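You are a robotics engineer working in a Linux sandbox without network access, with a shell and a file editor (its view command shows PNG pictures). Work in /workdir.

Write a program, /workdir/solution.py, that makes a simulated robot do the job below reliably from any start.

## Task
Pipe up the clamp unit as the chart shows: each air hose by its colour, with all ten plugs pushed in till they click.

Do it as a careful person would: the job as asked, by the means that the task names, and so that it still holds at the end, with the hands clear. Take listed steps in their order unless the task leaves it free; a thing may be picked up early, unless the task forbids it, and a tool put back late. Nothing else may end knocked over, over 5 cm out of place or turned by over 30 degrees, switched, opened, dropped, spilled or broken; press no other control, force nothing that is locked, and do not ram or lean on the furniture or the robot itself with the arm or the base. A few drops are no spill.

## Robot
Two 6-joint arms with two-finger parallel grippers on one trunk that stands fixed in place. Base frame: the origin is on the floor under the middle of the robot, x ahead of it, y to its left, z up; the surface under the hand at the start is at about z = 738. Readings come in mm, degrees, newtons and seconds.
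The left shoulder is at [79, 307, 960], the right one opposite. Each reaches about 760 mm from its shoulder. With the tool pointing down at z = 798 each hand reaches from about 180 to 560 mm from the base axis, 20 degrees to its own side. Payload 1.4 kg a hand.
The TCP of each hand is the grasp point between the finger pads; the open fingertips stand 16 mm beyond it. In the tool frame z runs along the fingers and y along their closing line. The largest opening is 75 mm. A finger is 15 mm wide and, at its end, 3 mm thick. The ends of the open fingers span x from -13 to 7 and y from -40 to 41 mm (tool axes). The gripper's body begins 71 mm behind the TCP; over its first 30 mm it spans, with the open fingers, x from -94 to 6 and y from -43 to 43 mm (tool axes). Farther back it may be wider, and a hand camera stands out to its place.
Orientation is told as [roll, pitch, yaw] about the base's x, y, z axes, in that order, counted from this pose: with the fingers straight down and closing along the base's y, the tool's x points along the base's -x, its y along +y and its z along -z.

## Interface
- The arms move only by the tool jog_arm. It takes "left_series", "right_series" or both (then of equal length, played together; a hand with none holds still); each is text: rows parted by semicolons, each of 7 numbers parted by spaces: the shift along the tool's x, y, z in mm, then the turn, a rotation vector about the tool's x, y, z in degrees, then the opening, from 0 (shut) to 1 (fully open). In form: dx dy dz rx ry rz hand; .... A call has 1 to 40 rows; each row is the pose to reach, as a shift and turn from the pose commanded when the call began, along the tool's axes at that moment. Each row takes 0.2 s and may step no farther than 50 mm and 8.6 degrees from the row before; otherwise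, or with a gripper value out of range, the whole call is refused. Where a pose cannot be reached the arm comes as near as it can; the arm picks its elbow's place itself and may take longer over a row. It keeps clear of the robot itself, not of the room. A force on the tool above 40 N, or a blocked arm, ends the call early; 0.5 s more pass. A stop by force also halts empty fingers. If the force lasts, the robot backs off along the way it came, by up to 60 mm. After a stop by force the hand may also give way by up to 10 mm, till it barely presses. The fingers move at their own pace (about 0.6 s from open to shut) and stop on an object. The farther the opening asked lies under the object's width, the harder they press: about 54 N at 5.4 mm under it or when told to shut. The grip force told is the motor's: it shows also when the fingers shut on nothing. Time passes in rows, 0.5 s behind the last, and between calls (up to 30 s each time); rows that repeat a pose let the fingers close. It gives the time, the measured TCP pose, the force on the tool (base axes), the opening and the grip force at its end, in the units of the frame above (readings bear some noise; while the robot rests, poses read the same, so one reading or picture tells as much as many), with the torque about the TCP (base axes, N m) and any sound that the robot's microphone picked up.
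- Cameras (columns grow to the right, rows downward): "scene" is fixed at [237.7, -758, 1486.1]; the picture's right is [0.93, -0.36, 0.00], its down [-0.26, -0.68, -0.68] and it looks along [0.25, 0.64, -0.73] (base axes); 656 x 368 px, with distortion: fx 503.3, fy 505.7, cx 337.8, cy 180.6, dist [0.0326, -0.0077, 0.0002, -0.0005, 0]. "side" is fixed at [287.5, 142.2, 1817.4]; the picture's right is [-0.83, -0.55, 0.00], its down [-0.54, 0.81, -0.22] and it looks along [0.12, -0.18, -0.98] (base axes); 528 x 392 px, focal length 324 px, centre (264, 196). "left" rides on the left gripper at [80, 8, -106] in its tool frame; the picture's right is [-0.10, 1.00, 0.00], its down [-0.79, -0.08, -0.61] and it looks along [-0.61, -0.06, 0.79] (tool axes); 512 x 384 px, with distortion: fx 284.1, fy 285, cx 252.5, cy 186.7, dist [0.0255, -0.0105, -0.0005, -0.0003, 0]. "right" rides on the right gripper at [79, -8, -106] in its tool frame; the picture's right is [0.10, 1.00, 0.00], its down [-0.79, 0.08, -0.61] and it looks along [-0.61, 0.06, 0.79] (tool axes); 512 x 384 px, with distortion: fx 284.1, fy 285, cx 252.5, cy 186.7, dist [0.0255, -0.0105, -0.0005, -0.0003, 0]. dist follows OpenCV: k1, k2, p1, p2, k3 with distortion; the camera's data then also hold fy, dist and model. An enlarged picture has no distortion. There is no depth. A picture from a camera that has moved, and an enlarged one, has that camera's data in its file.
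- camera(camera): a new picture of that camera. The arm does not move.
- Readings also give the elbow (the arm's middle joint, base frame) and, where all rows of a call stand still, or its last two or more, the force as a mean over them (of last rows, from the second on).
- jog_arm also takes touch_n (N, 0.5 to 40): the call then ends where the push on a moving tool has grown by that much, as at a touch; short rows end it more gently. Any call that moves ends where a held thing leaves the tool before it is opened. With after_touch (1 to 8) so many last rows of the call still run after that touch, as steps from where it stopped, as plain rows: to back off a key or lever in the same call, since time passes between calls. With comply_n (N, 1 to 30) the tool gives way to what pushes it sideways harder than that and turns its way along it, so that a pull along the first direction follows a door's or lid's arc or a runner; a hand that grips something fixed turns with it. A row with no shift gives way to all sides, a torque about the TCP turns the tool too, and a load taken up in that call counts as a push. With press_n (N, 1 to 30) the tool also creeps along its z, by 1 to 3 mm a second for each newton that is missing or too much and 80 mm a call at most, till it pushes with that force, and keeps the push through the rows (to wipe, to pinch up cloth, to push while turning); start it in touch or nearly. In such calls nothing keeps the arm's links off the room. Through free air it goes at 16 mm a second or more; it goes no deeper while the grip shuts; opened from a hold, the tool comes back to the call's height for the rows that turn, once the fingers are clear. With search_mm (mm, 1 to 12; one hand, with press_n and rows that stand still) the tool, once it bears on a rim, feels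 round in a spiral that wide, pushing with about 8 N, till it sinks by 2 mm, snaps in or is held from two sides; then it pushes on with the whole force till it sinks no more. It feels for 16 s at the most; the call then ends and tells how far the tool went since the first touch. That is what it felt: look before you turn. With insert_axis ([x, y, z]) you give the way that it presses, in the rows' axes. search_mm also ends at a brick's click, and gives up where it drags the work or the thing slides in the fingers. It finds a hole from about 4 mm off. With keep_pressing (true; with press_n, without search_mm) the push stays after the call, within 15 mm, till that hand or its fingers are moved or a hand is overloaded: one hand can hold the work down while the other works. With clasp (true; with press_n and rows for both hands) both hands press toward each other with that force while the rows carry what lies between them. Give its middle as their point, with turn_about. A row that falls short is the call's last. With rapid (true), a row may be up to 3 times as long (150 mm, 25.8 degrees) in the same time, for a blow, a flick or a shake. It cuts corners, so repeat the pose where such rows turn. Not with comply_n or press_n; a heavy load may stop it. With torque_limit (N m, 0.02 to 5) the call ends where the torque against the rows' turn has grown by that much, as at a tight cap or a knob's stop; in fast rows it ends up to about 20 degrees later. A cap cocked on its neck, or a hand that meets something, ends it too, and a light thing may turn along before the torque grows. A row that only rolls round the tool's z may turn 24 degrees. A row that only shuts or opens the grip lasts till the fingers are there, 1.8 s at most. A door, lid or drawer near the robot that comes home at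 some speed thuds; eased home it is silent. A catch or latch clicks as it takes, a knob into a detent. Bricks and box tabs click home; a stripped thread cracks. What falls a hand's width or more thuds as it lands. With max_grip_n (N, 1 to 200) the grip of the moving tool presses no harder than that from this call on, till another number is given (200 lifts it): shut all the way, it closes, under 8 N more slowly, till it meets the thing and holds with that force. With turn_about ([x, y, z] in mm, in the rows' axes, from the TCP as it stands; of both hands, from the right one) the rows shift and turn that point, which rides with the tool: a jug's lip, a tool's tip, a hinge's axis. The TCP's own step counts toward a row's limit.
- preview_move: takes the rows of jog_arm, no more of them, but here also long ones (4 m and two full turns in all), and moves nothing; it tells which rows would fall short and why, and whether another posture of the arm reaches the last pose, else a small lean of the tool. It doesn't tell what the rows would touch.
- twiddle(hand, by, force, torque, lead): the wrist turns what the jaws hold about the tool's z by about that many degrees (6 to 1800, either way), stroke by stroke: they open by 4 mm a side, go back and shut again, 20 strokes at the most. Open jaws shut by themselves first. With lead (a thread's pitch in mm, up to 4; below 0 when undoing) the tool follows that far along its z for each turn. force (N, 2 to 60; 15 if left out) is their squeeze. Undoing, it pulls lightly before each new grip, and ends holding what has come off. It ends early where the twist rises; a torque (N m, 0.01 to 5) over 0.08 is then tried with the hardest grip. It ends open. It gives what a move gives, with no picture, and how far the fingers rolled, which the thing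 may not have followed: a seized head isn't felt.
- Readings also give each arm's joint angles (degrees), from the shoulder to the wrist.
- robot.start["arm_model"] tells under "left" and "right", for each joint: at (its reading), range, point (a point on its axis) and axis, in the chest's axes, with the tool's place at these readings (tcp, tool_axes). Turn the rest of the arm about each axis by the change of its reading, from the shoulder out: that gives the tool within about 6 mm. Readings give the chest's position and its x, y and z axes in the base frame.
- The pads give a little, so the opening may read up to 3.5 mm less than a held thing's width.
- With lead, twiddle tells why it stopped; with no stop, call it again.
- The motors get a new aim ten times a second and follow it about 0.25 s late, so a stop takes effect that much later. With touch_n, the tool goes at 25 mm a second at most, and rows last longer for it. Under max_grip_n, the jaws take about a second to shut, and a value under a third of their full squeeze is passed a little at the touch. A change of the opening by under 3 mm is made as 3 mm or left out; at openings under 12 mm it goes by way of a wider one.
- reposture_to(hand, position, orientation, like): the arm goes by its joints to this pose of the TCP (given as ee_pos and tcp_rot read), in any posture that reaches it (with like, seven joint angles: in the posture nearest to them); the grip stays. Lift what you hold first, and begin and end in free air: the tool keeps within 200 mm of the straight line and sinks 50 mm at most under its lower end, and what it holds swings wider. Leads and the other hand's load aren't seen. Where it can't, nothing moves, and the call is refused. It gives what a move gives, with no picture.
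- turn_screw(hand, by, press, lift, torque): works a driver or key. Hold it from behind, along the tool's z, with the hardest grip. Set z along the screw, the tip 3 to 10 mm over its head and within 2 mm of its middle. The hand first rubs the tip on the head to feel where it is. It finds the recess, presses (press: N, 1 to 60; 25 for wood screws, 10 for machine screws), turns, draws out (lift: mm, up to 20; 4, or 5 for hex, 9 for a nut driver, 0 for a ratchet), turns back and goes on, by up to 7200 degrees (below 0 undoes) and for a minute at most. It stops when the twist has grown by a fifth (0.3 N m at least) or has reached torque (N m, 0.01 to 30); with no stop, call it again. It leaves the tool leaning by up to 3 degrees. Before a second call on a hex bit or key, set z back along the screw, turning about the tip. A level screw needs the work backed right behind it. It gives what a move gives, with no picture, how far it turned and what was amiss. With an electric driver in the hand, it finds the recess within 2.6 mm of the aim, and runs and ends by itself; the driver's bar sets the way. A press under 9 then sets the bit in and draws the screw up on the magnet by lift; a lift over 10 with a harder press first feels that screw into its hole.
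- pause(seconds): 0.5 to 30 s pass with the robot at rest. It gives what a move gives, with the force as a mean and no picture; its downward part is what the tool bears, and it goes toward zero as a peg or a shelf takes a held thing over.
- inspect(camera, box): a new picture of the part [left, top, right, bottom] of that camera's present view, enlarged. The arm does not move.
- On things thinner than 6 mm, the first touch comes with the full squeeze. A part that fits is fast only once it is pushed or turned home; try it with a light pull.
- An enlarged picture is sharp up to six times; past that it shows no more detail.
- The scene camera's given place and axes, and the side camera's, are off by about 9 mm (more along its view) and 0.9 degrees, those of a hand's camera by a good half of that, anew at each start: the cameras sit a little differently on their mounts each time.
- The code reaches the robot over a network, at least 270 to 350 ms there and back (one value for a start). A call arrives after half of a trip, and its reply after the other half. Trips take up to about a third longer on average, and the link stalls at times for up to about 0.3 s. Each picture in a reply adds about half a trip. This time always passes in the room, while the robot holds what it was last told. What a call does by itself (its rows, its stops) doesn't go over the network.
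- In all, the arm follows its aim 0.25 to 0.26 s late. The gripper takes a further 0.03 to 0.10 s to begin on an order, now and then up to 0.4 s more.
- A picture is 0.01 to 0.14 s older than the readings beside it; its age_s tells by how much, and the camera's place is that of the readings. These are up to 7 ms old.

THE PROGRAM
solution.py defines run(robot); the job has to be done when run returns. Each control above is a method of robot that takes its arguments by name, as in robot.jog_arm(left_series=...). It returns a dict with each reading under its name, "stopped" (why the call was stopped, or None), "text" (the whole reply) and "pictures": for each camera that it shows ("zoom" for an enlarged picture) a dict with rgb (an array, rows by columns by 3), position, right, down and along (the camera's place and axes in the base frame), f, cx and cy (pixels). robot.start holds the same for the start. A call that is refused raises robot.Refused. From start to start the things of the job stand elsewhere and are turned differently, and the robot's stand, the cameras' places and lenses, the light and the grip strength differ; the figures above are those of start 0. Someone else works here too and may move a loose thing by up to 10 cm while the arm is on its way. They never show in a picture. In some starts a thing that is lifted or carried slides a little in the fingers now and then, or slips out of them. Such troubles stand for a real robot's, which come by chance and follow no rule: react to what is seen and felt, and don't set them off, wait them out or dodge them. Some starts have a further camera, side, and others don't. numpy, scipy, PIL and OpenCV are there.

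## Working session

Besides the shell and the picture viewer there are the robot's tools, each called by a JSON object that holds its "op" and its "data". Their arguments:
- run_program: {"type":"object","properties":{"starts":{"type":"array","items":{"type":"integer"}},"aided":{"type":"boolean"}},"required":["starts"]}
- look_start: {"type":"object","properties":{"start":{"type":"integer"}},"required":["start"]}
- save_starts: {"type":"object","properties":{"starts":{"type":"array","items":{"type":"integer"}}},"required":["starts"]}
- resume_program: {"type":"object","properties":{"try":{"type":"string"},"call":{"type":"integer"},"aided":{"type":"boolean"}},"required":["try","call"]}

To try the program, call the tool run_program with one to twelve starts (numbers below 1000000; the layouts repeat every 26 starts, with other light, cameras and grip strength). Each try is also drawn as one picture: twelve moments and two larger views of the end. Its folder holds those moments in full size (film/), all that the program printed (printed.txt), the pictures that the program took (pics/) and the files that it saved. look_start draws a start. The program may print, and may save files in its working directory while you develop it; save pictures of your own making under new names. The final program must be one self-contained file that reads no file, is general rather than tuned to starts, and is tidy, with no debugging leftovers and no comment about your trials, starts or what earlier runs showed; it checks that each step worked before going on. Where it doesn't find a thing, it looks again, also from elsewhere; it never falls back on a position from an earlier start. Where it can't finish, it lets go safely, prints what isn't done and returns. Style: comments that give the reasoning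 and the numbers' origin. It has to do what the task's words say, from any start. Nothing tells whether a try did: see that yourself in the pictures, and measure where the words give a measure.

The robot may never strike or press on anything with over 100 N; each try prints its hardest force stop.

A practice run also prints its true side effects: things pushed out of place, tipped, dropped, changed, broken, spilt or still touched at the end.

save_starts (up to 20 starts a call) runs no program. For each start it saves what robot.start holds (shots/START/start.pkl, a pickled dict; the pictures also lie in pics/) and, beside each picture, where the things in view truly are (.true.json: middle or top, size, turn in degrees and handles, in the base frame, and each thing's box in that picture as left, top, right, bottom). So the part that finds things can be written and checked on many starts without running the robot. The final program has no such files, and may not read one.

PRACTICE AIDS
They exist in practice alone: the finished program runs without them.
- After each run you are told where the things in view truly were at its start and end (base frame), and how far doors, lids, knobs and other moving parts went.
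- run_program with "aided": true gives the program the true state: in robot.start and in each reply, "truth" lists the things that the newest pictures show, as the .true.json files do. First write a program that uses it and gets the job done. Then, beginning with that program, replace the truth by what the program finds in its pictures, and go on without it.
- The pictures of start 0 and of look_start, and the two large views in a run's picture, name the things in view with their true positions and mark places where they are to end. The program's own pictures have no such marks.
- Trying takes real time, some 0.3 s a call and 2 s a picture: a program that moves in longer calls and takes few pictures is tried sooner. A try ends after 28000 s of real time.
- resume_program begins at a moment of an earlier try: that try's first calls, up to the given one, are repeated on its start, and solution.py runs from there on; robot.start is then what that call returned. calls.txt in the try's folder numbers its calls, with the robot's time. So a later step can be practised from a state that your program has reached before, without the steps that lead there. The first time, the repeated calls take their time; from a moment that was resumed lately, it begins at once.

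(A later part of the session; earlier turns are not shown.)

```bash
cd /workdir; cat src/g_plan.py
```

```text
# ---------------------------------------------------------------------------
# Ways to take a plug and to set it into a port.
# ---------------------------------------------------------------------------
SLANTS = (50, 54, 58, 62)       # between fingers and plug; at 58 the camera sees the plug square on
SKEWS = (0, 14, -14, 28, -28)   # with more, the hexagon would wedge between the pads by its corners
OPENING = 32.0                  # 7 mm to spare on each side of a plug
IMPOSSIBLE = 900.0              # a cost
GRIP_POINT = np.array([-3.0, 0, 11.5])              # where a plug's axis passes between the pads
FINGER_CORNERS = np.array([[-6, 0, 16.3], [7, 0, 16.3]])
GRIP_HEIGHT = 2.5               # on the plug; it keeps the fingertips 3.5 mm off the port when the plug is home
SPAN = 332.0                    # from plug to plug of a lying hose
LANDING = 220.0                 # from a port to where the free end of its hose comes down


def ideal_hold(colour, slant, height=GRIP_HEIGHT):
    """A plug in the tool frame: across the fingers' ends, its nipple on the camera's side."""
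    angle = np.radians(slant)
    axis = np.array([-np.sin(angle), 0, -np.cos(angle)])
    return Plug(colour, GRIP_POINT - height * axis, frame_round(axis, -UP))


def tool_for(held, p, axis, towards):
    """The tool pose that puts the held plug at p with this axis, the hand lying in the given direction."""
    R = frame_round(axis, towards) @ frame_round(held.axis, -UP).T
    return p - R @ held.p, R


def heading(degrees):
    return apply(about(2, np.radians(degrees)), [1.0, 0, 0])


SIDES = heading(np.arange(0, 360, 4.0))


def from_above(axes, roll):
    """Directions square to these axes, rolled about them out of the highest."""
    return apply(turn(np.c_[roll] * axes), frame_round(axes, UP)[..., 0])


def way_out(R):
    """The direction in which open fingers leave a plug: back and up, but not sideways."""
    return unit(UP - R[..., 2, 1:2] * R[..., 1] - R[..., 2])


def lies_flat(plug):
    return abs(plug.axis[2]) < 0.15 and plug.p[2] < FLAT_RADIUS + 3


def grip_height(hold):
    return (GRIP_POINT - hold.p) @ hold.axis


class Reach:
    """The open hand set round each of many plugs, or round one from many sides, for this hold.

    Coming askew adds to the arm's reach: the fingers then turn the plug as they shut."""

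    def __init__(self, obstacles, hold, places, axes, sides, skew):
        radius = CORNER_RADIUS if grip_height(hold) < NECK else HOSE_RADIUS
        self.opening = OPENING + 2 * (radius - CORNER_RADIUS) + 0.4 * abs(skew)
        R = tool_for(hold, places, apply(turn(skew * sides), axes), sides)[1]
        spots = places + grip_height(hold) * axes
        p = spots - R @ GRIP_POINT
        # A hand that leans sideways meets the table with its lower finger. That finger then
        # comes up to 4 mm nearer to the plug; beyond this the hand has to stop short.
        corners = np.vstack([FINGER_CORNERS + [0, side * (self.opening / 2 + 2.5), 0] for side in (-1, 1)])
        sunk, lean = np.maximum(0, 0.7 - p[:, 2] - (R[:, 2] @ corners.T).min(1)), R[:, 2, 1]
        aside = np.clip(sunk * lean / (lean ** 2 + 0.01), -4, 4)
        self.short = (sunk - aside * lean) / np.maximum(sides[:, 2], 0.1)
        p += aside[:, None] * R[..., 1] + self.short[:, None] * sides
        p[self.short > 3.5] = np.nan
        self.spots, self.grounded = apply(np.swapaxes(R, 1, 2), spots - p), sunk > 0
        self.q, self.above = (obstacles.arm.model.joints(p + back * way_out(R), R) for back in (0, 40))
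        self.cost = obstacles.unease(self.q, self.opening) + (skew / 6) ** 2 + aside ** 2 / 2 + 10 * self.short ** 2
        good = self.cost < IMPOSSIBLE
        between = np.array([(x, y, z) for x, z in ((4, 14), (-5, 14), (-16, 6), (-30, -6))
                            for y in np.linspace(-0.5, 0.5, 8) * self.opening])
        caught = ball_distance(p[good, None] + between @ np.swapaxes(R[good], 1, 2), obstacles.strangers)
        self.cost[good] += 0.5 * obstacles.unease(self.above[good], self.opening) + 30 * np.clip(2 - caught.min(1), 0, 6)
        self.cost[~good] = np.inf


class Grasp:
    """The best way for one arm to take a loose plug, in one of the given holds, each with its own cost."""

    def __init__(self, obstacles, plug, holds, port=None, near=None):
        self.arm, self.plug, self.holds, self.port, self.cost = obstacles.arm, plug, holds, port, np.inf
        self.colour, self.place = plug.colour, np.r_[plug.p[:2], FLAT_RADIUS] if lies_flat(plug) else plug.p
        axis = unit(plug.axis * [1, 1, 0]) if lies_flat(plug) else plug.axis
        roll = np.arange(0, 360, 5.0)
        sides = heading(roll) @ frame_round(axis, plug.R[:, 0]).T
        side_costs = (obstacles.bad_luck(self.place, sides) + 10 * (1 - sides[:, 2])
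                      + 3 * np.sin(np.radians(6 * roll)) ** 2)          # the pads meet flats or corners squarely
        for skew, (hold, hold_cost) in itertools.product(SKEWS, holds):
            if side_costs.min() + hold_cost + (skew / 6) ** 2 > min(self.cost, IMPOSSIBLE):
                continue
            reach = Reach(obstacles, hold, self.place, axis, sides, skew)
            cost = reach.cost + side_costs + hold_cost
            if near is not None:
                cost += 0.3 * np.nan_to_num(abs(reach.q - near).max(1))
            k = cost.argmin()
            if cost[k] < self.cost:
                self.cost, self.side, self.hold, self.opening = cost[k], sides[k], hold, reach.opening
                self.q, self.above, self.spot, self.grounded = reach.q[k], reach.above[k], reach.spots[k], reach.grounded[k]


def lanes(obstacles, anchor):
    """Places and axes for a plug whose hose is laid down afresh, with a cost for lying near other hoses.

    anchor is the port in which the hose's other end sits, or None."""
    if anchor:                                      # beyond 50 degrees the plug would come down on a cylinder
        foot, outward = port_top(anchor) * [1, 1, 0], heading(np.arange(-50, 51, 5.0))
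        places, axes = foot + LANDING * outward + 24 * UP, unit(UP - outward)
        line = np.concatenate([np.linspace(places + TIP * axes, places - TIP * axes, 4, axis=1),
                               np.linspace(30 * outward, 130 * outward, 20, axis=1) + foot + 160 * UP], 1)
    else:
        x, y, angle, end = grid(range(140, 320, 12), range(-310, 430, 24), range(-30, 31, 10), (-90, 90))
        places, axes = np.c_[x, y, np.full(len(x), FLAT_RADIUS)], heading(angle + end)
        far = places + SPAN * axes                  # between the unit and the chart, and 40 mm from the table's edge
        keep = (abs(far[:, 0] - 228) < 92) & (abs(far[:, 1] - 55) < 366)
        places, axes = places[keep], axes[keep]
        line = np.linspace(places + TIP * axes, far[keep] - TIP * axes, 26, axis=1)
    return places, axes, (np.clip(22 - ball_distance(line, obstacles.strangers), 0, 22) ** 2).sum(1) / 40


def ease_of_taking(obstacles, holds, places, axes, costs):
    """Adds to each lane's cost that of taking the plug from there. Lanes that cannot be among the best are left out."""
    hold, hold_cost = min(holds[2:], key=lambda each: each[1])
    totals = np.full(len(costs), np.inf)
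    rolls = range(-120, 121, 15) if axes[0, 2] > 0.1 else (0, 10, -10)      # a raised plug can be taken from the side
    for skew, roll in itertools.product(SKEWS, rolls):
        rows = np.flatnonzero(costs + hold_cost + (skew / 6) ** 2 < np.minimum(totals, min(totals.min() + 40, IMPOSSIBLE)))
        if len(rows):
            reach = Reach(obstacles, hold, places[rows], axes[rows], from_above(axes[rows], roll), skew)
            # The plug will lie some 10 mm off, so the elbow should keep some reach in store.
            stretch = np.maximum(0, 55 - np.nan_to_num(reach.q[:, 2])) ** 2 / 20
            totals[rows] = np.minimum(totals[rows], costs[rows] + hold_cost + reach.cost + stretch)
    return totals


class Shift:
    """The best way for one arm to pinch a hose behind this plug, and to lay it down in one of the lanes."""

    def __init__(self, obstacles, plug, places, axes, costs):
        # The plug holds the first bit of its hose off the table. A slanting hand sees the plug from farther along.
        pinches = [(ideal_hold(plug.colour, slant, HOSE_END + along), abs(slant - 90) / 3 + along - 13)
                   for slant, along in ((90, 13), (105, 13), (75, 13), (120, 13), (60, 25), (52, 36))]
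        self.grasp = Grasp(obstacles, plug, pinches)
        self.arm, self.colour, self.cost = obstacles.arm, plug.colour, np.inf
        if self.grasp.cost > IMPOSSIBLE:
            return
        self.grasp.holds = [(self.grasp.hold, 0)]
        for roll in (0, 15, -15, 30, -30, 40, -40):
            poses = tool_for(self.grasp.hold, places + (4 + abs(roll) / 8) * UP, axes, from_above(axes, roll))
            q = self.arm.model.joints(*poses)
            cost = self.grasp.cost + costs + obstacles.without_own().unease(q, OPENING) / 2 + abs(roll) / 5
            if cost.min() < self.cost:
                self.cost, self.q = cost.min(), q[cost.argmin()]


class Rake:
    """The best way for one arm to draw a far hose nearer, with its shut fingertips set down behind it.

    Drawn by its middle, the hose trails its plugs, which then point away from the robot, as suits the hand."""

    def __init__(self, obstacles, colour, curve, other_curves):
        self.arm, self.colour, self.cost = obstacles.arm, colour, np.inf
        for k in range(2, len(curve) - 2, 3):
            across = unit(np.cross(UP, curve[k + 2] - curve[k - 2]))
            way = unit(-np.sign(across[0]) * across - [1, 0, 0])
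            start = curve[k] * [1, 1, 0] - 16 * way
            length = min((start[0] - 165) / -way[0], 220)               # nearer, the ports would be in the hand's way
            if length < 40 or curve[k, 2] > 25:
                continue
            steps = np.arange(0, length, 4)
            met = steps[ball_distance(start + np.outer(steps, way), as_balls(other_curves, 0)) < 12]
            if len(met) and met[0] > 70:                                # stop short of the next hose if that helps
                length, met = met[0] - 25, []
            stroke = start + np.outer(np.linspace(0, length, 8), way)
            q = self.postures(obstacles, np.vstack([start + 35 * UP + 10 * way, stroke, stroke[-1] + 45 * UP]))
            if q is None:
                continue
            cost = (obstacles.unease(q, 0.0).mean() / 2 + (k - len(curve) // 2) ** 2 / 8 + 150 * (len(met) > 0)
                    + 1500 / length + obstacles.bad_luck(start, way))
            if cost < self.cost:
                self.cost, self.place, self.side, self.q = cost, start, way, q

    def postures(self, obstacles, places):
        """For each place of the fingertips the steepest hand that reaches it, its flat side towards the hose."""
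        model = self.arm.model
        out = unit((places - model.shoulder()) * [1, 1, 0])[:, None]
        pitch = np.radians(np.arange(0, 58, 0.25))[:, None]
        options = []
        for flip in (1, -1):
            R = frame_round(np.sin(pitch) * out - np.cos(pitch) * UP, flip * np.cross(UP, out))
            q = model.joints(places[:, None] + 4.4 * UP - 13 * R[..., 2], R)
            merit = np.where(in_range(q, 4), np.minimum(q[..., 2], 45) - 10 * pitch[:, 0], -np.inf)
            if np.isfinite(merit.max(1)).all():
                options.append(q[np.arange(len(q)), merit.argmax(1)])
        return min(options, key=lambda q: obstacles.unease(q, 0.0).sum(), default=None)


def push_lead(arm, q, point, force):
    """How far the command has to lead the joints for this point of the tool to push with this force."""
    return levers(arm.sign, q, point) @ (arm.model.axes @ force) / 1000 / STIFFNESS


def bear_down(arm, q, held, force, askance=0.0):
    """The lead that pushes the held plug down, and by the share askance away from the robot.

    The command then lies far beyond the hand, and the robot has to accept that pose, too: so its room is told."""
    lead = push_lead(arm, q, held.at(COLLAR), force * (askance * arm.model.axes[0] - UP))
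    lead += arm.lead(np.clip(lead, -1, 1))
    return lead, np.min([self_clearance(arm, q + share * lead, 17.0) for share in (0.4, 0.7, 1)], 0)


def overreach(arm, q, command):
    """Over 1 where the robot, after half a second, takes the arm for blocked: at 205 mm or 28 degrees of lead."""
    return np.maximum(norm(forward(arm.sign, command)[0] - forward(arm.sign, q)[0]) / 205, abs(command - q).max(-1) / 28)


def in_the_way(sides, way, room=75):
    """A cost for a hand that lies where the hose wants to go: the hose would be drawn taut over its body."""
    return np.maximum(0, room - angle_between(sides, way)) ** 2 / 4


def best_side(obstacles, held, port, anchor, extra_cost=0):
    """From which side the hand best sets this plug into the port, and at what cost."""
    arm = obstacles.arm
    p, R = tool_for(held, seated_plug(held.colour, port).p, UP, SIDES)
    q = arm.model.joints(p, R)
    cost = obstacles.unease(q, OPENING) + 0.3 * obstacles.unease(arm.model.joints(p + 40 * UP, R), OPENING)
    valid = cost < IMPOSSIBLE
    q = q[valid]
    lead, room = bear_down(arm, q, held, 28)        # a plug takes up to 25 N
    cost[valid] += (300 * np.maximum(0, 4 - bear_down(arm, q, held, 28, 0.15)[1]) + 2 * np.maximum(0, 10 - room)
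                    + 100 * np.maximum(0, overreach(arm, q, q + lead) - 1) ** 2)
    cost += obstacles.bad_luck(port_top(port), SIDES) + extra_cost
    if anchor:
        cost += in_the_way(SIDES, port_top(anchor) - port_top(port))
    return SIDES[cost.argmin()], cost.min()


def hanging_end(axes):
    """From a held plug with this axis to the tip of the one that hangs from it, as a weighted elastic rod bends."""
    return 110 * unit(axes * [1, 1, 0]) - (200 + 1.07 * angle_between(axes, UP))[..., None] * UP


def lifting(held, places, axes):
    """A cost for tool poses that take the weight off the hose's free end."""
    return np.maximum(0, 100 + (places + axes @ held.p + hanging_end(axes @ held.axis))[..., 2]) ** 2 / 300


def leaning(obstacles, held, spot, outward, later):
    """A posture, not far from the later one, in which the hose leans outward and would hang down to about this spot."""
    rng = np.random.default_rng(0)
    tilt, way, roll, spread = rng.uniform((15, 0, -105, 0), (90, 360, 105, 60), (40000, 4)).T
    axes, miss = turn(tilt[:, None] * heading(way + 90)) @ UP, spread[:, None] * rng.normal(size=(len(way), 3))
    q = obstacles.arm.model.joints(*tool_for(held, spot + miss - hanging_end(axes), axes, from_above(axes, roll)))
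    cost = ((angle_between(heading(way), outward) / 12) ** 2 + norm(miss) / 2 + 0.3 * abs(q - later).max(1)
            + np.maximum(0, min(0, 130 - spot[0]) - miss[:, 0]) + np.maximum(0, 40 - tilt))
    best = np.argsort(np.where(in_range(q, 5), cost, np.inf))[:1500]
    cost = np.nan_to_num(cost[best]) + obstacles.unease(q[best], OPENING)
    return q[best[cost.argmin()]] if cost.min() < IMPOSSIBLE else later
```

```bash
cd /workdir; sed -n 1,330p src/h_job.py
```

```text
# ---------------------------------------------------------------------------
# The job.
# ---------------------------------------------------------------------------
# An arm waits folded up: over its own shoulder, swung outwards or swung inwards.
PARKINGS = np.array([[25, -50, 122, 80, 90, 0], [-80, -25, 112, 65, 90, 0], [25, -25, 112, 65, 90, 0]], float)
LOOKOUTS = np.array([(190, -170, 10), (190, 170, 10), (190, 0, 10), (120, 330, 10), (120, -330, 10), (0, 0, 10)], float)


def is_parked(arm):
    return abs(arm.q - PARKINGS).max(1).min() < 5


class Job:
    def __init__(self, robot):
        self.robot, self.sounds = robot, set()
        self.arms = [Arm(robot, side, self.sounds) for side in ("left", "right")]
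        self.fixed = [name for name in ("scene", "side") if name in robot.start["pictures"]]
        self.watchers = []                          # the fixed cameras, once posed in the unit's frame
        self.loose = {colour: [] for colour in CHART}
        self.curves = {}                            # of the hoses whose two ends are known
        self.burdens = {}                           # for each lying hose, those that lie on it
        self.seated = set()
        self.shifted = []                           # the hoses that were moved since a plug last went in
        self.setbacks = []                          # arm, place and side of what has gone wrong

    # ----- Moving about -----

    def ends(self, colour):
        return [seated_plug(colour, port) for port in CHART[colour] if port in self.seated] + self.loose[colour]

    def anchor(self, colour):
        """A port in which this hose already sits, or None."""
        return next((port for port in CHART[colour] if port in self.seated), None)

    def obstacles(self, arm, target=None):
        """All that the arm should keep clear of, but for the plug that it is after or is setting in."""
        hard, own, strangers = [], [], []
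        for colour in CHART:
            ends, curve = self.ends(colour), self.curves.get(colour, np.zeros((0, 3)))
            soft = own if target is not None and target.colour == colour else strangers
            for plug in ends:
                if plug not in self.loose[colour]:  # next to a seated plug the hose hardly gives way
                    hard += [plug_balls(plug), as_balls(plug.at(HOSE_END + np.array([8, 18])), HOSE_RADIUS)]
                elif plug is not target:
                    soft.append(plug_balls(plug))
            if not self.anchor(colour):             # a lying hose sags between its plugs, or can be pressed down
                soft.append(as_balls(np.c_[curve[:, :2], np.maximum(curve[:, 2] - 5, HOSE_RADIUS)], HOSE_RADIUS))
            elif soft is own:
                curve = curve if target in ends else hose_curve(ends[0], target)
                soft.append(as_balls(curve[norm(curve - target.p) > 60], HOSE_RADIUS))
            else:                                   # the top of an arch is known to about 15 mm only
                soft.append(np.c_[curve, np.interp(curve[:, 2], (70, 170), (HOSE_RADIUS + 1, 15))])
        return Obstacles(arm, self.arms[arm is self.arms[0]], hard, own, strangers, self.setbacks)

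    def go(self, arm, q, load=None, extra_cost=None, pace=1.0):
        if is_parked(arm):
            arm.resync()                            # a stop of the other arm may have reset this one's command
        path = self.obstacles(arm).path(arm.q, q, max(arm.opening, arm.width), load, extra_cost)
        if not arm.move(path, pace):
            raise Trouble("the %s arm was stopped on its way" % arm.side)

    def park(self, arm):
        """Fold the arm up where it hides least of the work from the fixed cameras."""
        x, y = grid(range(-30, 331, 40), range(-300, 301, 50))
        work = arm.model.origin + np.c_[x, y] @ arm.model.axes.T[:2]
        centres, radii = arm_balls(arm, PARKINGS, 0.0)
        hidden = 0.01 * np.arange(len(PARKINGS))
        for name in self.fixed:
            eye = self.robot.start["pictures"][name]["position"]
            hidden += (norm(np.cross((centres - eye)[:, None], unit(work - eye)[:, None])) < radii + 10).any(2).mean(1)
        if abs(arm.q - PARKINGS[hidden.argmin()]).max() > 5:
            self.go(arm, PARKINGS[hidden.argmin()])

    # ----- Finding the unit -----

    def pose_watchers(self):
        """Pose the fixed cameras on the unit's marks. The first also tells the arms roughly where the unit is."""
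        for name in self.fixed:
            camera = Camera(self.robot, name)
            whole = camera.photo()
            posed = find_unit(whole, Calibration.MIDDLE[2])
            if posed is None:
                continue
            if not self.watchers:
                for arm in self.arms:
                    arm.model.place_unit(whole, posed)
            camera.p, camera.R = posed.p, posed.R
            posed = (sight_marks(camera.photo(np.array([30, 0, BLOCK_TOP]), 380), 5) or [posed])[0]
            camera.p, camera.R = posed.p, posed.R
            self.watchers.append(camera)

    def search_unit(self, arm):
        """Look for the unit from high up: first where it is thought to be, then all over the table."""
        model = arm.model
        places = [np.array([30, -60 * arm.sign, BLOCK_TOP]), np.array([30, -170 * arm.sign, BLOCK_TOP])]
        places += [model.to_unit(model.MIDDLE + [x, -arm.sign * y, 0]) for y in (0, 250, -200) for x in (50, -70)]
        for place in places:
            q, sight = viewpoints(self.obstacles(arm), place, (340, 400, 460))
            if len(q) == 0:
                continue
            cost = angle_between(sight, -UP) + 0.2 * abs(q - arm.q).max(1) - 4 * count_marks(arm, q)
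            with contextlib.suppress(Trouble):
                self.go(arm, q[cost.argmin()])
            view = arm.photo()
            in_base = view.moved(model.origin + model.axes @ view.p, model.axes @ view.R)
            posed = find_unit(in_base, model.MIDDLE[2])
            sighting = posed and sight_marks(posed, 4)
            if sighting:
                for each in self.arms:
                    if each is arm or not (self.watchers or each.model.sightings):
                        each.model.place_unit(in_base, posed)
                model.add(arm.q, *sighting)
                return True
        return False

    def calibrate(self, arm):
        """View the unit from postures as unlike as can be, which tells the joints' errors apart."""
        if not self.search_unit(arm):
            return
        obstacles = self.obstacles(arm)
        options = np.vstack([viewpoints(obstacles, np.array([20, y, BLOCK_TOP]), (240, 310))[0] for y in (-100, 0, 100)])
        options = options[(obstacles.gaps(options, 10.0)[0] > 50) & (count_marks(arm, options) >= 9)]
        chosen = [arm.q]
        for _ in range(min(8, len(options))):
            apart = norm((options[:, None] - chosen) * [1.5, 1.5, 1.5, 1, 1, 0.6]).min(1)
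            chosen.append(options[apart.argmax()])
        del chosen[0]
        while chosen:
            with contextlib.suppress(Trouble):      # wherever the arm has got to, the view is of use
                self.go(arm, chosen.pop(int(np.argmin(abs(np.array(chosen) - arm.q).max(1)))))
            sighting = sight_marks(arm.photo(), 20)
            if sighting:
                arm.model.add(arm.q, *sighting)

    def prepare(self):
        for arm in self.arms:
            arm.opening = 0                         # shut fingers hide least of the picture
            self.park(arm)
        self.pose_watchers()
        for arm in sorted(self.arms, key=lambda arm: arm.sign * arm.model.origin[1]):
            self.calibrate(arm)
            self.park(arm)
        self.workers = [arm for arm in self.arms if len(arm.model.sightings) >= 4]

    # ----- Finding the plugs -----

    def missing(self, colours):
        return [colour for colour in colours if len(self.ends(colour)) < 2]

    def note(self, plug):
        """Keep the best fits of this colour, one for each place."""
        if any(norm(plug.p - seated_plug(plug.colour, port).p) < 16 for port in self.seated):
            return
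        kept = []
        for each in sorted(self.loose[plug.colour] + [plug], key=lambda each: -each.score):
            if all(norm(each.p - better.p) > 40 for better in kept):
                kept.append(each)
        self.loose[plug.colour] = kept[:2 - len(self.seated & set(CHART[plug.colour]))]

    def scan(self, eye, colours, place, span):
        """Spot plugs round this place, and measure each in an enlarged picture of its own."""
        wide = eye.photo(place, span)
        for colour in colours:
            for rough in spot_plugs(wide, colour, 5)[:3]:
                known = [plug.p for plug in self.ends(colour) if plug.score > 0.72 or plug not in self.loose[colour]]
                if rough.score < 0.5 or any(norm(np.cross(p - wide.p, unit(rough.p - wide.p))) < 14 for p in known):
                    continue
                view = eye.photo(rough.p, 80)
                for guess in spot_plugs(view, colour, 2)[:1]:
                    plug = fine_fit(view, [guess], resting)
                    if plug.score > 0.52:
                        self.note(plug)

    def doubtful(self, colours):
        return [colour for colour in colours
                if self.missing([colour]) or any(plug.score < 0.6 for plug in self.loose[colour])]

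    def survey(self, wanted):
        """Bring plugs and hoses up to date by the fixed cameras. The hands help to look for the wanted colours."""
        for arm in self.arms:
            self.park(arm)
        for colour in CHART:
            before, self.loose[colour] = self.loose[colour], []
            for plug in before:
                fits = (refit(watcher.photo(plug.p, 80), plug, resting) for watcher in self.watchers)
                found = next((fit for fit in fits if fit.score > 0.55), None)
                if found or colour not in wanted:   # if it is not seen, it may just be hidden
                    self.note(found or Plug(colour, plug.p, plug.R, 0.5))
        for place, watcher in itertools.product(LOOKOUTS[:5], self.watchers):
            if self.doubtful(CHART):
                self.scan(watcher, self.doubtful(CHART), place, 300)
        for colour in self.missing(wanted):         # a plug that slipped may stand in its port without being home
            for port, watcher in itertools.product(set(CHART[colour]) - self.seated, self.watchers):
                standing = refit(watcher.photo(port_top(port), 120), seated_plug(colour, port), resting)
                if standing.score > 0.7:
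                    self.note(standing)
        self.search(wanted)
        self.curves = {colour: hose_curve(*self.ends(colour)) for colour in CHART if not self.missing([colour])}
        lying = [colour for colour in CHART if len(self.loose[colour]) == 2]
        self.burdens = {colour: [] for colour in CHART}
        if lying and self.watchers:
            view = self.watchers[0].photo(np.vstack([self.curves[colour] for colour in lying]), 100)
            self.curves.update({colour: trace_hose(view, colour, self.curves[colour]) for colour in lying})
            for lower, upper in itertools.permutations(lying, 2):
                if lies_under(view, lower, *((*self.loose[each], self.curves[each]) for each in (lower, upper))):
                    self.burdens[lower].append(upper)

    def search(self, colours):
        """Look for missing plugs with the hand cameras, from a new place each time."""
        used, known = [np.zeros(3)], [plug.at(150) * [1, 1, 0] for colour in self.missing(colours)
                                      for plug in self.ends(colour)]
        places = LOOKOUTS[np.argsort(norm(LOOKOUTS - [150, 0, 0] - known[0]))] if known else LOOKOUTS
        for place in [*places, *places[:3]]:
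            if not self.missing(colours):
                break
            for arm in sorted(self.workers, key=lambda arm: norm(arm.model.shoulder() - place)):
                self.park(self.arms[arm is self.arms[0]])
                q, sight = viewpoints(self.obstacles(arm), place, (300, 380))
                if len(q):
                    eyes = arm.model.camera(q)[0]
                    repeat = np.maximum(0, 200 - norm(eyes[:, None] - used).min(1))
                    k = (abs(angle_between(sight, -UP) - 30) + 0.2 * abs(q - arm.q).max(1) + 0.4 * repeat).argmin()
                    used.append(eyes[k])
                    arm.opening = 0
                    self.go(arm, q[k])
                    self.scan(arm, self.doubtful(colours), place, 330)
                    break

    # ----- Taking a plug -----

    def holds(self, arm, colour, port):
        """The ways to hold a plug, each with the cost of setting it into this port."""
        obstacles, anchor = self.obstacles(arm, seated_plug(colour, port)), self.anchor(colour)
        # A hose best begins at the manifold, and with an arm that can set its free end down near the other port.
        back = CHART[colour][0]
        cost = 0 if anchor else 100 * (port == back) + max(0, norm(port_top(back) - arm.model.shoulder()) - 520) / 3
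        holds = [(ideal_hold(colour, slant), cost + abs(slant - 56) / 2) for slant in SLANTS]
        return [(hold, cost + best_side(obstacles, hold, port, anchor)[1]) for hold, cost in holds]

    def grasps(self, colour):
        for arm, port in itertools.product(self.workers, sorted(set(CHART[colour]) - self.seated)):
            holds = self.holds(arm, colour, port)
            yield from (Grasp(self.obstacles(arm, plug), plug, holds, port) for plug in self.loose[colour])

    def lanes(self, colour):
        """Places and axes for a loose plug of this hose, the cost of lying there, and that of going on from there."""
        anchor = self.anchor(colour)
        port = next(port for port in CHART[colour][::-1] if port != anchor)
        surroundings = [self.obstacles(arm, seated_plug(colour, port)).without_own() for arm in self.workers]
        places, axes, crowded = lanes(surroundings[0], anchor)
        costs = [ease_of_taking(each, self.holds(each.arm, colour, port), places, axes, crowded) for each in surroundings]
        return places, axes, crowded, np.min(costs, 0)

    def landings(self, colour, port):
        """The ways in which the free end may lie from this port once a hose is begun there, and their costs."""
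        then = copy.copy(self)
        then.seated, then.loose = self.seated | {port}, {**self.loose, colour: []}
        places, _, crowded, costs = then.lanes(colour)
        ways = unit((places - port_top(port)) * [1, 1, 0])
        detour = angle_between(ways, port_top(CHART[colour][0]) - port_top(CHART[colour][1]))
        # It comes down some 5 degrees off the aim, and from a bad place it can be shifted.
        return ways, blur(np.minimum(costs, crowded + 150), 1).ravel() + detour / 3

    def shifts(self, colour, aside=False):
        """Ways to lay the hose where a plug is easy to take, or else just aside."""
        places, axes, crowded, costs = self.lanes(colour)
        if aside:
            costs = np.minimum(costs, crowded + places[:, 0] / 4) + 2 * crowded
        best = np.argsort(costs)[:200]
        places, axes, costs = places[best], axes[best], costs[best]
        if not self.anchor(colour):                 # the end that is not held comes to lie less exactly
            places, axes, costs = np.r_[places, places + SPAN * axes], np.r_[axes, -axes], np.r_[costs, costs + 30]
        for arm, plug in itertools.product(self.workers, self.loose[colour]):
            yield Shift(self.obstacles(arm, plug), plug, places, axes, costs)

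    def rakes(self, colour):
        if len(self.loose[colour]) == 2:
            others = [self.curves[each] for each in CHART if each != colour and len(self.loose[each]) == 2]
            yield from (Rake(self.obstacles(arm, self.loose[colour][0]).without_own(), colour, self.curves[colour], others) for arm in self.workers)

    def options(self, colour):
        """Kinds of step that get on with this hose: for each a cost, and the steps, which are planned only if need be."""
        def shifting(each):
            return 60 + 120 * len(self.burdens[each]) + 60 * self.shifted.count(each)

        yield 250 * len(self.burdens[colour]), self.grasps(colour)
        yield shifting(colour), self.shifts(colour)
        yield shifting(colour) + 90, self.rakes(colour)
        for upper in self.burdens[colour]:
            yield shifting(upper) + 20, self.shifts(upper, aside=True)

    @functools.cache
    def crowding(self, colour, done):
        """The least cost of getting at all the open ports, if this hose comes next after those that are done."""
        then = copy.copy(self)
        then.seated = {port for each in done for port in CHART[each]}
        then.loose = {each: [] for each in CHART}
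        then.curves = {each: hose_curve(*then.ends(each)) for each in done}
        cost = 0
        for port in CHART[colour][::-1]:
            cost += min([2 * IMPOSSIBLE] + [best_side(then.obstacles(arm, seated_plug(colour, port)),
                                                      ideal_hold(colour, SLANTS[1]), port, then.anchor(colour))[1]
                                            for arm in self.workers])
            then.seated.add(port)
        done |= {colour}
        return cost + min((self.crowding(each, done) for each in CHART if each not in done), default=0)

    def choose(self):
        """The cheapest next step. A begun hose is finished first; a new one should not wall in other ports."""
        done = frozenset(colour for colour in CHART if set(CHART[colour]) <= self.seated)
        kinds = [(cost + (0 if self.anchor(colour) else 500 + 3 * self.crowding(colour, done)), steps)
                 for colour in CHART if self.loose[colour] for cost, steps in self.options(colour)]
        least, best = np.inf, None
        for cost, steps in sorted(kinds, key=lambda kind: kind[0]):
            for step in steps if cost < least else ():
                if step.cost < IMPOSSIBLE and cost + step.cost < least:
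                    least, best = cost + step.cost, step
        return best

    def fetch(self, rake):
        arm = rake.arm
        self.park(self.arms[arm is self.arms[0]])
        arm.opening = 0
        self.go(arm, rake.q[0])
        # Some 2 N keep the fingertips on the table, however the soft arm hangs.
        stroke = rake.q[1:-1] + push_lead(arm, rake.q[1:-1], GRIP_POINT, -2 * UP)
        if not (arm.move(stroke[:1], 0.2) and arm.move([*stroke[1:], rake.q[-1]], 0.25)):
            raise Trouble("the %s arm was stopped while it drew the %s hose" % (arm.side, rake.colour))

    def look_closely(self, arm, plug):
```

```bash
cd /workdir; sed -n 330,640p src/h_job.py
```

```text
    def look_closely(self, arm, plug):
        view = arm.photo(plug.p, 75)
        found = refit(view, plug, resting)
        if found.score < 0.7:
            found = max([found] + [fine_fit(view, [guess], resting) for guess in spot_plugs(view, plug.colour, 2)],
                        key=lambda fit: fit.score)
        if found.score < 0.45:
            raise Trouble("the %s plug is not seen where it was" % plug.colour)
        plug.p, plug.R, plug.score = found.p, found.R, found.score

    def approach(self, grasp):
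        """Bring the open hand near the plug. Gives the grasp as planned anew from there."""
        arm, plug = grasp.arm, grasp.plug
        self.park(self.arms[arm is self.arms[0]])
        arm.opening = grasp.opening
        for _ in range(3):
            self.go(arm, grasp.above)
            self.look_closely(arm, plug)
            grasp = Grasp(self.obstacles(arm, plug), plug, grasp.holds, grasp.port, arm.q)
            if grasp.cost > IMPOSSIBLE:
                raise Trouble("the %s plug cannot be taken as it lies" % plug.colour)
            arm.opening = grasp.opening
            if abs(grasp.above - arm.q).max() < 12 and norm(arm.model.tool(grasp.above)[0] - arm.pose()[0]) < 14:
                break
        arm.move([grasp.q + 0.4 * (grasp.above - grasp.q)], 0.15)
        return grasp

    def take(self, grasp):
        """Steer the fingers round the plug, or round the hose behind it, by eye, and shut them."""
        arm, plug, axes = grasp.arm, grasp.plug, grasp.arm.model.tool(grasp.q)[1]
        pinch = grip_height(grasp.hold) > NECK
        # The depth between the pads matters most; across them, the fingers centre the plug.
        gauges = block_diag((axes @ grasp.hold.R).T / np.c_[[1.2, 2.5, 2.0 + 2 * pinch]], np.eye(3) / 3)
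        for tries in range(7):
            self.look_closely(arm, plug)
            p, R = arm.pose()
            if lies_flat(plug):
                plug.R = frame_round(plug.axis * [1, 1, 0], plug.R[:, 0])
            miss = np.r_[plug.at(grip_height(grasp.hold)) - p - R @ grasp.spot, turn_vector(axes @ R.T)]
            if abs(gauges[:3] @ miss).max() < 1 + (tries / 4) ** 2:
                break
            if norm(miss[:3]) > 35 or tries == 6:
                raise Trouble("the fingers do not get round the %s plug" % plug.colour)
            arm.steer(grasp.spot, miss, gauges)
        # Fingers that stand on the table have to follow it down as they shut. A hose is not to be crushed.
        lead = push_lead(arm, arm.q, GRIP_POINT, -1.5 * UP) * (grasp.grounded or pinch and lies_flat(plug))
        arm.grip(0, lead, max_grip_n=20 if pinch else 200)
        self.loose[plug.colour].remove(plug)
        self.curves.pop(plug.colour, None)

    def peeling(self, arm, q, hold):
        """Postures on the arc that peels a lying hose off the table, from q on up until it hangs free."""
        obstacles = self.obstacles(arm)
        p, R = arm.model.tool(q)
        along = unit(R @ hold.axis * [1, 1, 0])
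        return [obstacles.nearly(p + ahead * along + height * UP, R) for ahead, height in ((5, 80), (45, 190), (110, 300))]

    def lay_down(self, arm, q, hold):
        """Bring the held end of a hose down to this posture, so that the hose comes to lie straight."""
        if self.anchor(hold.colour):
            p, R = arm.model.tool(q)
            way = [self.obstacles(arm).nearly(p + 50 * UP, R)]
        else:
            way = self.peeling(arm, q, hold)[::-1]
        self.go(arm, way[0], plug_balls(hold), functools.partial(self.strain, hold), 0.4)
        arm.move([*way[1:], q], 0.3)

    def raise_hose(self, arm, hold):
        """Lift what has been taken. A loose hose is lifted clear of all others."""
        self.loose[hold.colour] = []
        if self.anchor(hold.colour):
            self.lift(arm, 50)
        elif not arm.move(self.peeling(arm, arm.q, hold), 0.35):
            raise Trouble("the %s arm was stopped while it lifted the %s hose" % (arm.side, hold.colour))

    def strain(self, hold, places, axes):
        """A cost for tool poses on the way, which keeps a begun hose slack and a hanging one clear of the unit."""
        plugs, directions, anchor = places + axes @ hold.p, axes @ hold.axis, self.anchor(hold.colour)
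        cost = 30 * np.minimum(0, directions[..., 2]) ** 2
        if anchor:
            way = seated_plug(hold.colour, anchor).at(HOSE_END + 30) - plugs - (HOSE_END + 30) * directions
            behind = in_the_way(np.cross(directions, -axes[..., 2]), np.cross(directions, way))
            return cost + np.maximum(0, norm(way) - 180) ** 2 / 50 + behind / 50
        end = plugs + hanging_end(directions)       # from an upright plug it might swing round to any side
        return (cost + np.maximum(0, 25 - angle_between(directions, UP)) / 2
                + (np.maximum(0, 135 - end[..., 0]) ** 2 + np.maximum(0, 10 - end[..., 2]) ** 2) / 500)

    def lift(self, arm, height):
        """Raise the hand straight up. Gives how far it rose: held fast, it pulls with a newton for some 6 mm."""
        p, R = arm.pose()
        q = arm.model.joints(p + height * UP, R)
        if not in_range(q, 1):                      # at the end of its reach the shoulder alone has to do
            q = arm.q + np.eye(6)[1] * height / arm.sweeps(GRIP_POINT)[1, 2]
        arm.move([q], 0.25)
        return arm.pose()[0][2] - p[2]

    def check_hold(self, arm, held, ahead=0.0):
        """Measure the plug in the fingers. The picture also shows that many mm ahead of its tip."""
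        def prior(p, axis):
            return np.concatenate([(p - held.p) / [4, 2, 4], (axis - held.axis) / [0.2, 0.04, 0.2]], -1)

        if not 12 < arm.width < 19:
            raise Trouble("the fingers do not hold the %s plug: they are %.1f mm apart" % (held.colour, arm.width))
        view = arm.photo(held.out_of(*arm.pose()).at(-4 - ahead / 2), 48 + ahead)
        found = refit(view.moved(arm.model.camera_place, arm.model.camera_axes), held, prior)
        # A fit much worse than the last one means that a hose hangs in front of the camera.
        return (found if found.score > min(0.55, held.score - 0.1) else held), view

    # ----- Setting it in -----

    def carry(self, arm, held, port, landings):
        """Bring the held plug over the port, setting a free end down on the way. Gives the side on which the hand lies."""
        obstacles, anchor = self.obstacles(arm, seated_plug(held.colour, port)), self.anchor(held.colour)
        if landings:
            ways, way_costs = landings
            extra_cost = (way_costs - way_costs.min() + in_the_way(SIDES[:, None], ways, 60)).min(1)
        else:
            R = arm.pose()[1]
            axis = R @ held.axis
            untwisted = turn(unit(np.cross(axis, UP)) * angle_between(axis, UP)) @ -R[:, 2] * [1, 1, 0]
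            extra_cost = (angle_between(SIDES, untwisted) / 30) ** 2
        side, cost = best_side(obstacles, held, port, anchor, extra_cost)
        if cost > IMPOSSIBLE or ((FINGER_CORNERS - held.p) @ held.axis).min() < COLLAR:
            raise Trouble("the %s plug cannot be set in as it is held" % held.colour)
        over = arm.model.joints(*tool_for(held, seated_plug(held.colour, port).p + 50 * UP, UP, side))
        strain = functools.partial(self.strain, held)
        if landings:
            # The end has to bear on the table before the plug is turned upright, or the hose would swing round.
            foot, way = port_top(port) * [1, 1, 0], ways[(way_costs + in_the_way(side, ways, 60)).argmin()]
            low = leaning(obstacles, held, foot + 135 * way - 135 * UP, way, over)
            high = leaning(obstacles, held, foot + (LANDING - 20) * way + 10 * UP, way, low)
            self.go(arm, high, plug_balls(held), strain, 0.35)
            self.go(arm, low, plug_balls(held), functools.partial(lifting, held), 0.35)
        self.go(arm, over, plug_balls(held), strain if anchor else functools.partial(lifting, held), 0.35)
        if norm(arm.pose()[0] - arm.model.tool(over)[0]) > 30:
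            raise Trouble("the %s hose holds the hand back" % held.colour)
        return side

    def sight_port(self, arm, held, port):
        """Measure plug and port in one picture. Gives the hold, and the way from the tip to the port's mouth."""
        gap = held.out_of(*arm.pose()).at(TIP)[2] - PORT_TOP
        held, view = self.check_hold(arm, held, max(gap + 14, 4))
        mouth, found = find_port(view, port_top(port))
        return held, (mouth if found > 0.35 else port_top(port)) - held.out_of(*arm.pose()).at(TIP)

    def aim(self, arm, held, port, offset):
        """Steer the arc on which the shoulder lowers the tip through the port's mouth, with the plug upright.

        Gives the hold, and the shoulder's turn that puts the tip 3 mm deep."""
        for tries in range(9):
            held, miss = self.sight_port(arm, held, port)
            miss = np.r_[miss + offset, np.degrees(np.cross(arm.pose()[1] @ held.axis, UP))]
            fall = arm.sweeps(held.at(TIP))[1]
            off_arc = np.eye(6) - np.outer(fall / fall[2], np.eye(6)[2])
            gauges = np.vstack([off_arc[:2] / 0.6, off_arc[3:5] / 1.5, np.eye(6)[2] / 5])
            errors = norm((gauges[:4] @ miss).reshape(2, 2)) / [1, 1.3]
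            if errors.max() < 1 + (tries / 6) ** 2 and -20 < miss[2] < -1:
                return held, (miss[2] - 3) / fall[2]
            if tries > 2 and norm(miss[:3] + 6 * UP) > 14:
                break
            arm.steer(held.at(TIP), miss + 6 * fall / fall[2], gauges)
        raise Trouble("something keeps the %s plug from port %s" % (held.colour, port))

    def enter(self, arm, held, port, side):
        """Set the nipple into the port. One joint alone lowers it, whose arc friction cannot bend."""
        held = self.check_hold(arm, held)[0]
        for ahead, aside in ((0, 0), (0, 0), (1.3, 0), (-1.3, 0), (0, 1), (0, -1), (2.5, 0), (-2.5, 0)):
            hover = arm.model.joints(*tool_for(held, port_top(port) + (9 - TIP) * UP, UP, side))
            if not in_range(hover, 0.5) or abs(hover - arm.q).max() > 30:
                raise Trouble("the %s plug has turned too far in the fingers" % held.colour)
            arm.move([hover], 0.15)
            held, drop = self.aim(arm, held, port, ahead * side + aside * np.cross(UP, side) - 0.7 * UP)
            arm.creep(np.eye(6)[1] * drop, free=False)
            self.press(arm, held, 4)
            held, miss = self.sight_port(arm, held, port)
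            if miss[2] > 2 and norm(miss[:2]) < 4:
                return held
        raise Trouble("the %s plug did not find port %s" % (held.colour, port))

    def press(self, arm, held, force):
        """Bear down on the plug with this force, as straight as the room allows."""
        for askance in np.linspace(0, 0.2, 9):
            lead, room = bear_down(arm, arm.q, held, force, askance)
            if room > 3:
                break
        excess = overreach(arm, arm.q, arm.q + lead)
        if excess > 1.35 or room < -2:
            return False
        if excess < 1:
            return arm.play(arm.spaced([arm.q + lead], 0.4) + 3 * [arm.q + lead])
        return arm.play(arm.spaced([arm.q + lead, arm.q + 0.8 * lead / excess]))     # a jab, too short to count as blocked

    def push(self, arm, held, port):
        """Push ever harder until the plug snaps in, then ease off so that the arm does not spring."""
        for force in (8, 12, 16, 19, 22, 25, 28, 31, 34):
            if "snap" in self.sounds or not self.press(arm, held, force):
                break
        for share in (0.35, 0.1, 0):
            self.press(arm, held, share * force)
        if "snap" not in self.sounds:
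            raise Trouble("the %s plug did not click in port %s" % (held.colour, port))

    def set_in(self, arm, held, port, landings):
        """Take the held plug to its port and push it home, from another side if need be."""
        held = self.check_hold(arm, held)[0]
        self.raise_hose(arm, held)
        for _ in range(3):
            held = self.check_hold(arm, held)[0]
            side, landings = self.carry(arm, held, port, landings), None
            self.sounds.discard("snap")
            try:
                held = self.enter(arm, held, port, side)
                self.push(arm, held, port)
            except Trouble as trouble:
                print(trouble)
                home = norm(held.out_of(*arm.pose()).at(COLLAR) - port_top(port)) < 5
                if self.lift(arm, 30) > 8 or not home:          # else it sits fast, and the click went unheard
                    self.setbacks.append((arm, port_top(port), side))
                    self.lift(arm, 25)
                    continue
            self.seated.add(port)
            return
        raise Trouble("the %s plug does not go into port %s" % (held.colour, port))

    def relay(self, arm, hold, q):
        """Lift a pinched hose and lay it down afresh."""
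        self.raise_hose(arm, hold)
        if arm.width < 1.5:
            raise Trouble("the fingers have lost the %s hose" % hold.colour)
        self.lay_down(arm, q, hold)

    def let_go(self, arm):
        arm.grip(max(arm.opening, arm.width + 15))
        p, R = arm.pose()
        ways = unit(np.array([-R[:, 2] + 0.3 * UP, way_out(R), UP]))
        q = arm.model.joints(p + 45 * ways, np.tile(R, (3, 1, 1)))
        cost = self.obstacles(arm).unease(q, OPENING) + [0, 10, 40]
        if np.isfinite(cost.min()):
            arm.move([q[cost.argmin()]], 0.3)

    def handle(self, grasp, then):
        """Take a hose and do something with it. If that fails, lay it down where it was."""
        arm = grasp.arm
        attempt = arm, grasp.place, grasp.side
        try:
            grasp = self.approach(grasp)
            self.take(grasp)
            then(arm, grasp.hold)
        except Trouble:
            self.setbacks.append(attempt)
            if arm.opening == 0 and arm.width > 1.5 and norm(arm.pose()[0] - grasp.place) > 60:
                self.lay_down(arm, grasp.q + 0.1 * (grasp.above - grasp.q), grasp.hold)
            raise
        finally:
            self.let_go(arm)

    def step(self, option):
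        if isinstance(option, Grasp):
            print("taking the %s hose to port %s with the %s arm" % (option.colour, option.port, option.arm.side))
            landings = None if self.anchor(option.colour) else self.landings(option.colour, option.port)
            self.handle(option, functools.partial(self.set_in, port=option.port, landings=landings))
            self.shifted = []
        elif isinstance(option, Shift):
            print("shifting the %s hose with the %s arm" % (option.colour, option.arm.side))
            self.shifted.append(option.colour)
            self.handle(option.grasp, functools.partial(self.relay, q=option.q))
        else:
            print("drawing the %s hose nearer with the %s arm" % (option.colour, option.arm.side))
            self.setbacks.append((option.arm, option.place, option.side))   # counts if the hose stays put
            self.fetch(option)

    def work(self):
        """Look, choose and act, until all plugs are in or sixteen rounds in a row have seated none."""
        self.prepare()
        wanted, idle = list(CHART), 0
        while len(self.seated) < len(PORTS) and idle < 16:
            before = len(self.seated)
            try:
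                self.survey(wanted)
                option = self.choose()
                wanted = [option.colour] if option else list(CHART)
                if option is None:
                    idle += 3
                    raise Trouble("no plug is found within reach")
                self.step(option)
            except Trouble as trouble:
                print(trouble)
            idle = 0 if len(self.seated) > before else idle + 1

    def finish(self):
        for arm in self.arms:
            try:
                self.park(arm)
            except Trouble as trouble:
                print(trouble)
        left = ["%s into %s" % (colour, port) for colour in CHART for port in CHART[colour] if port not in self.seated]
        print("not done: " + ", ".join(left) if left else "all ten plugs have clicked in")


def run(robot):
    job = Job(robot)
    try:
        job.work()
    except Trouble as trouble:
        print(trouble)
    finally:
        job.finish()
```

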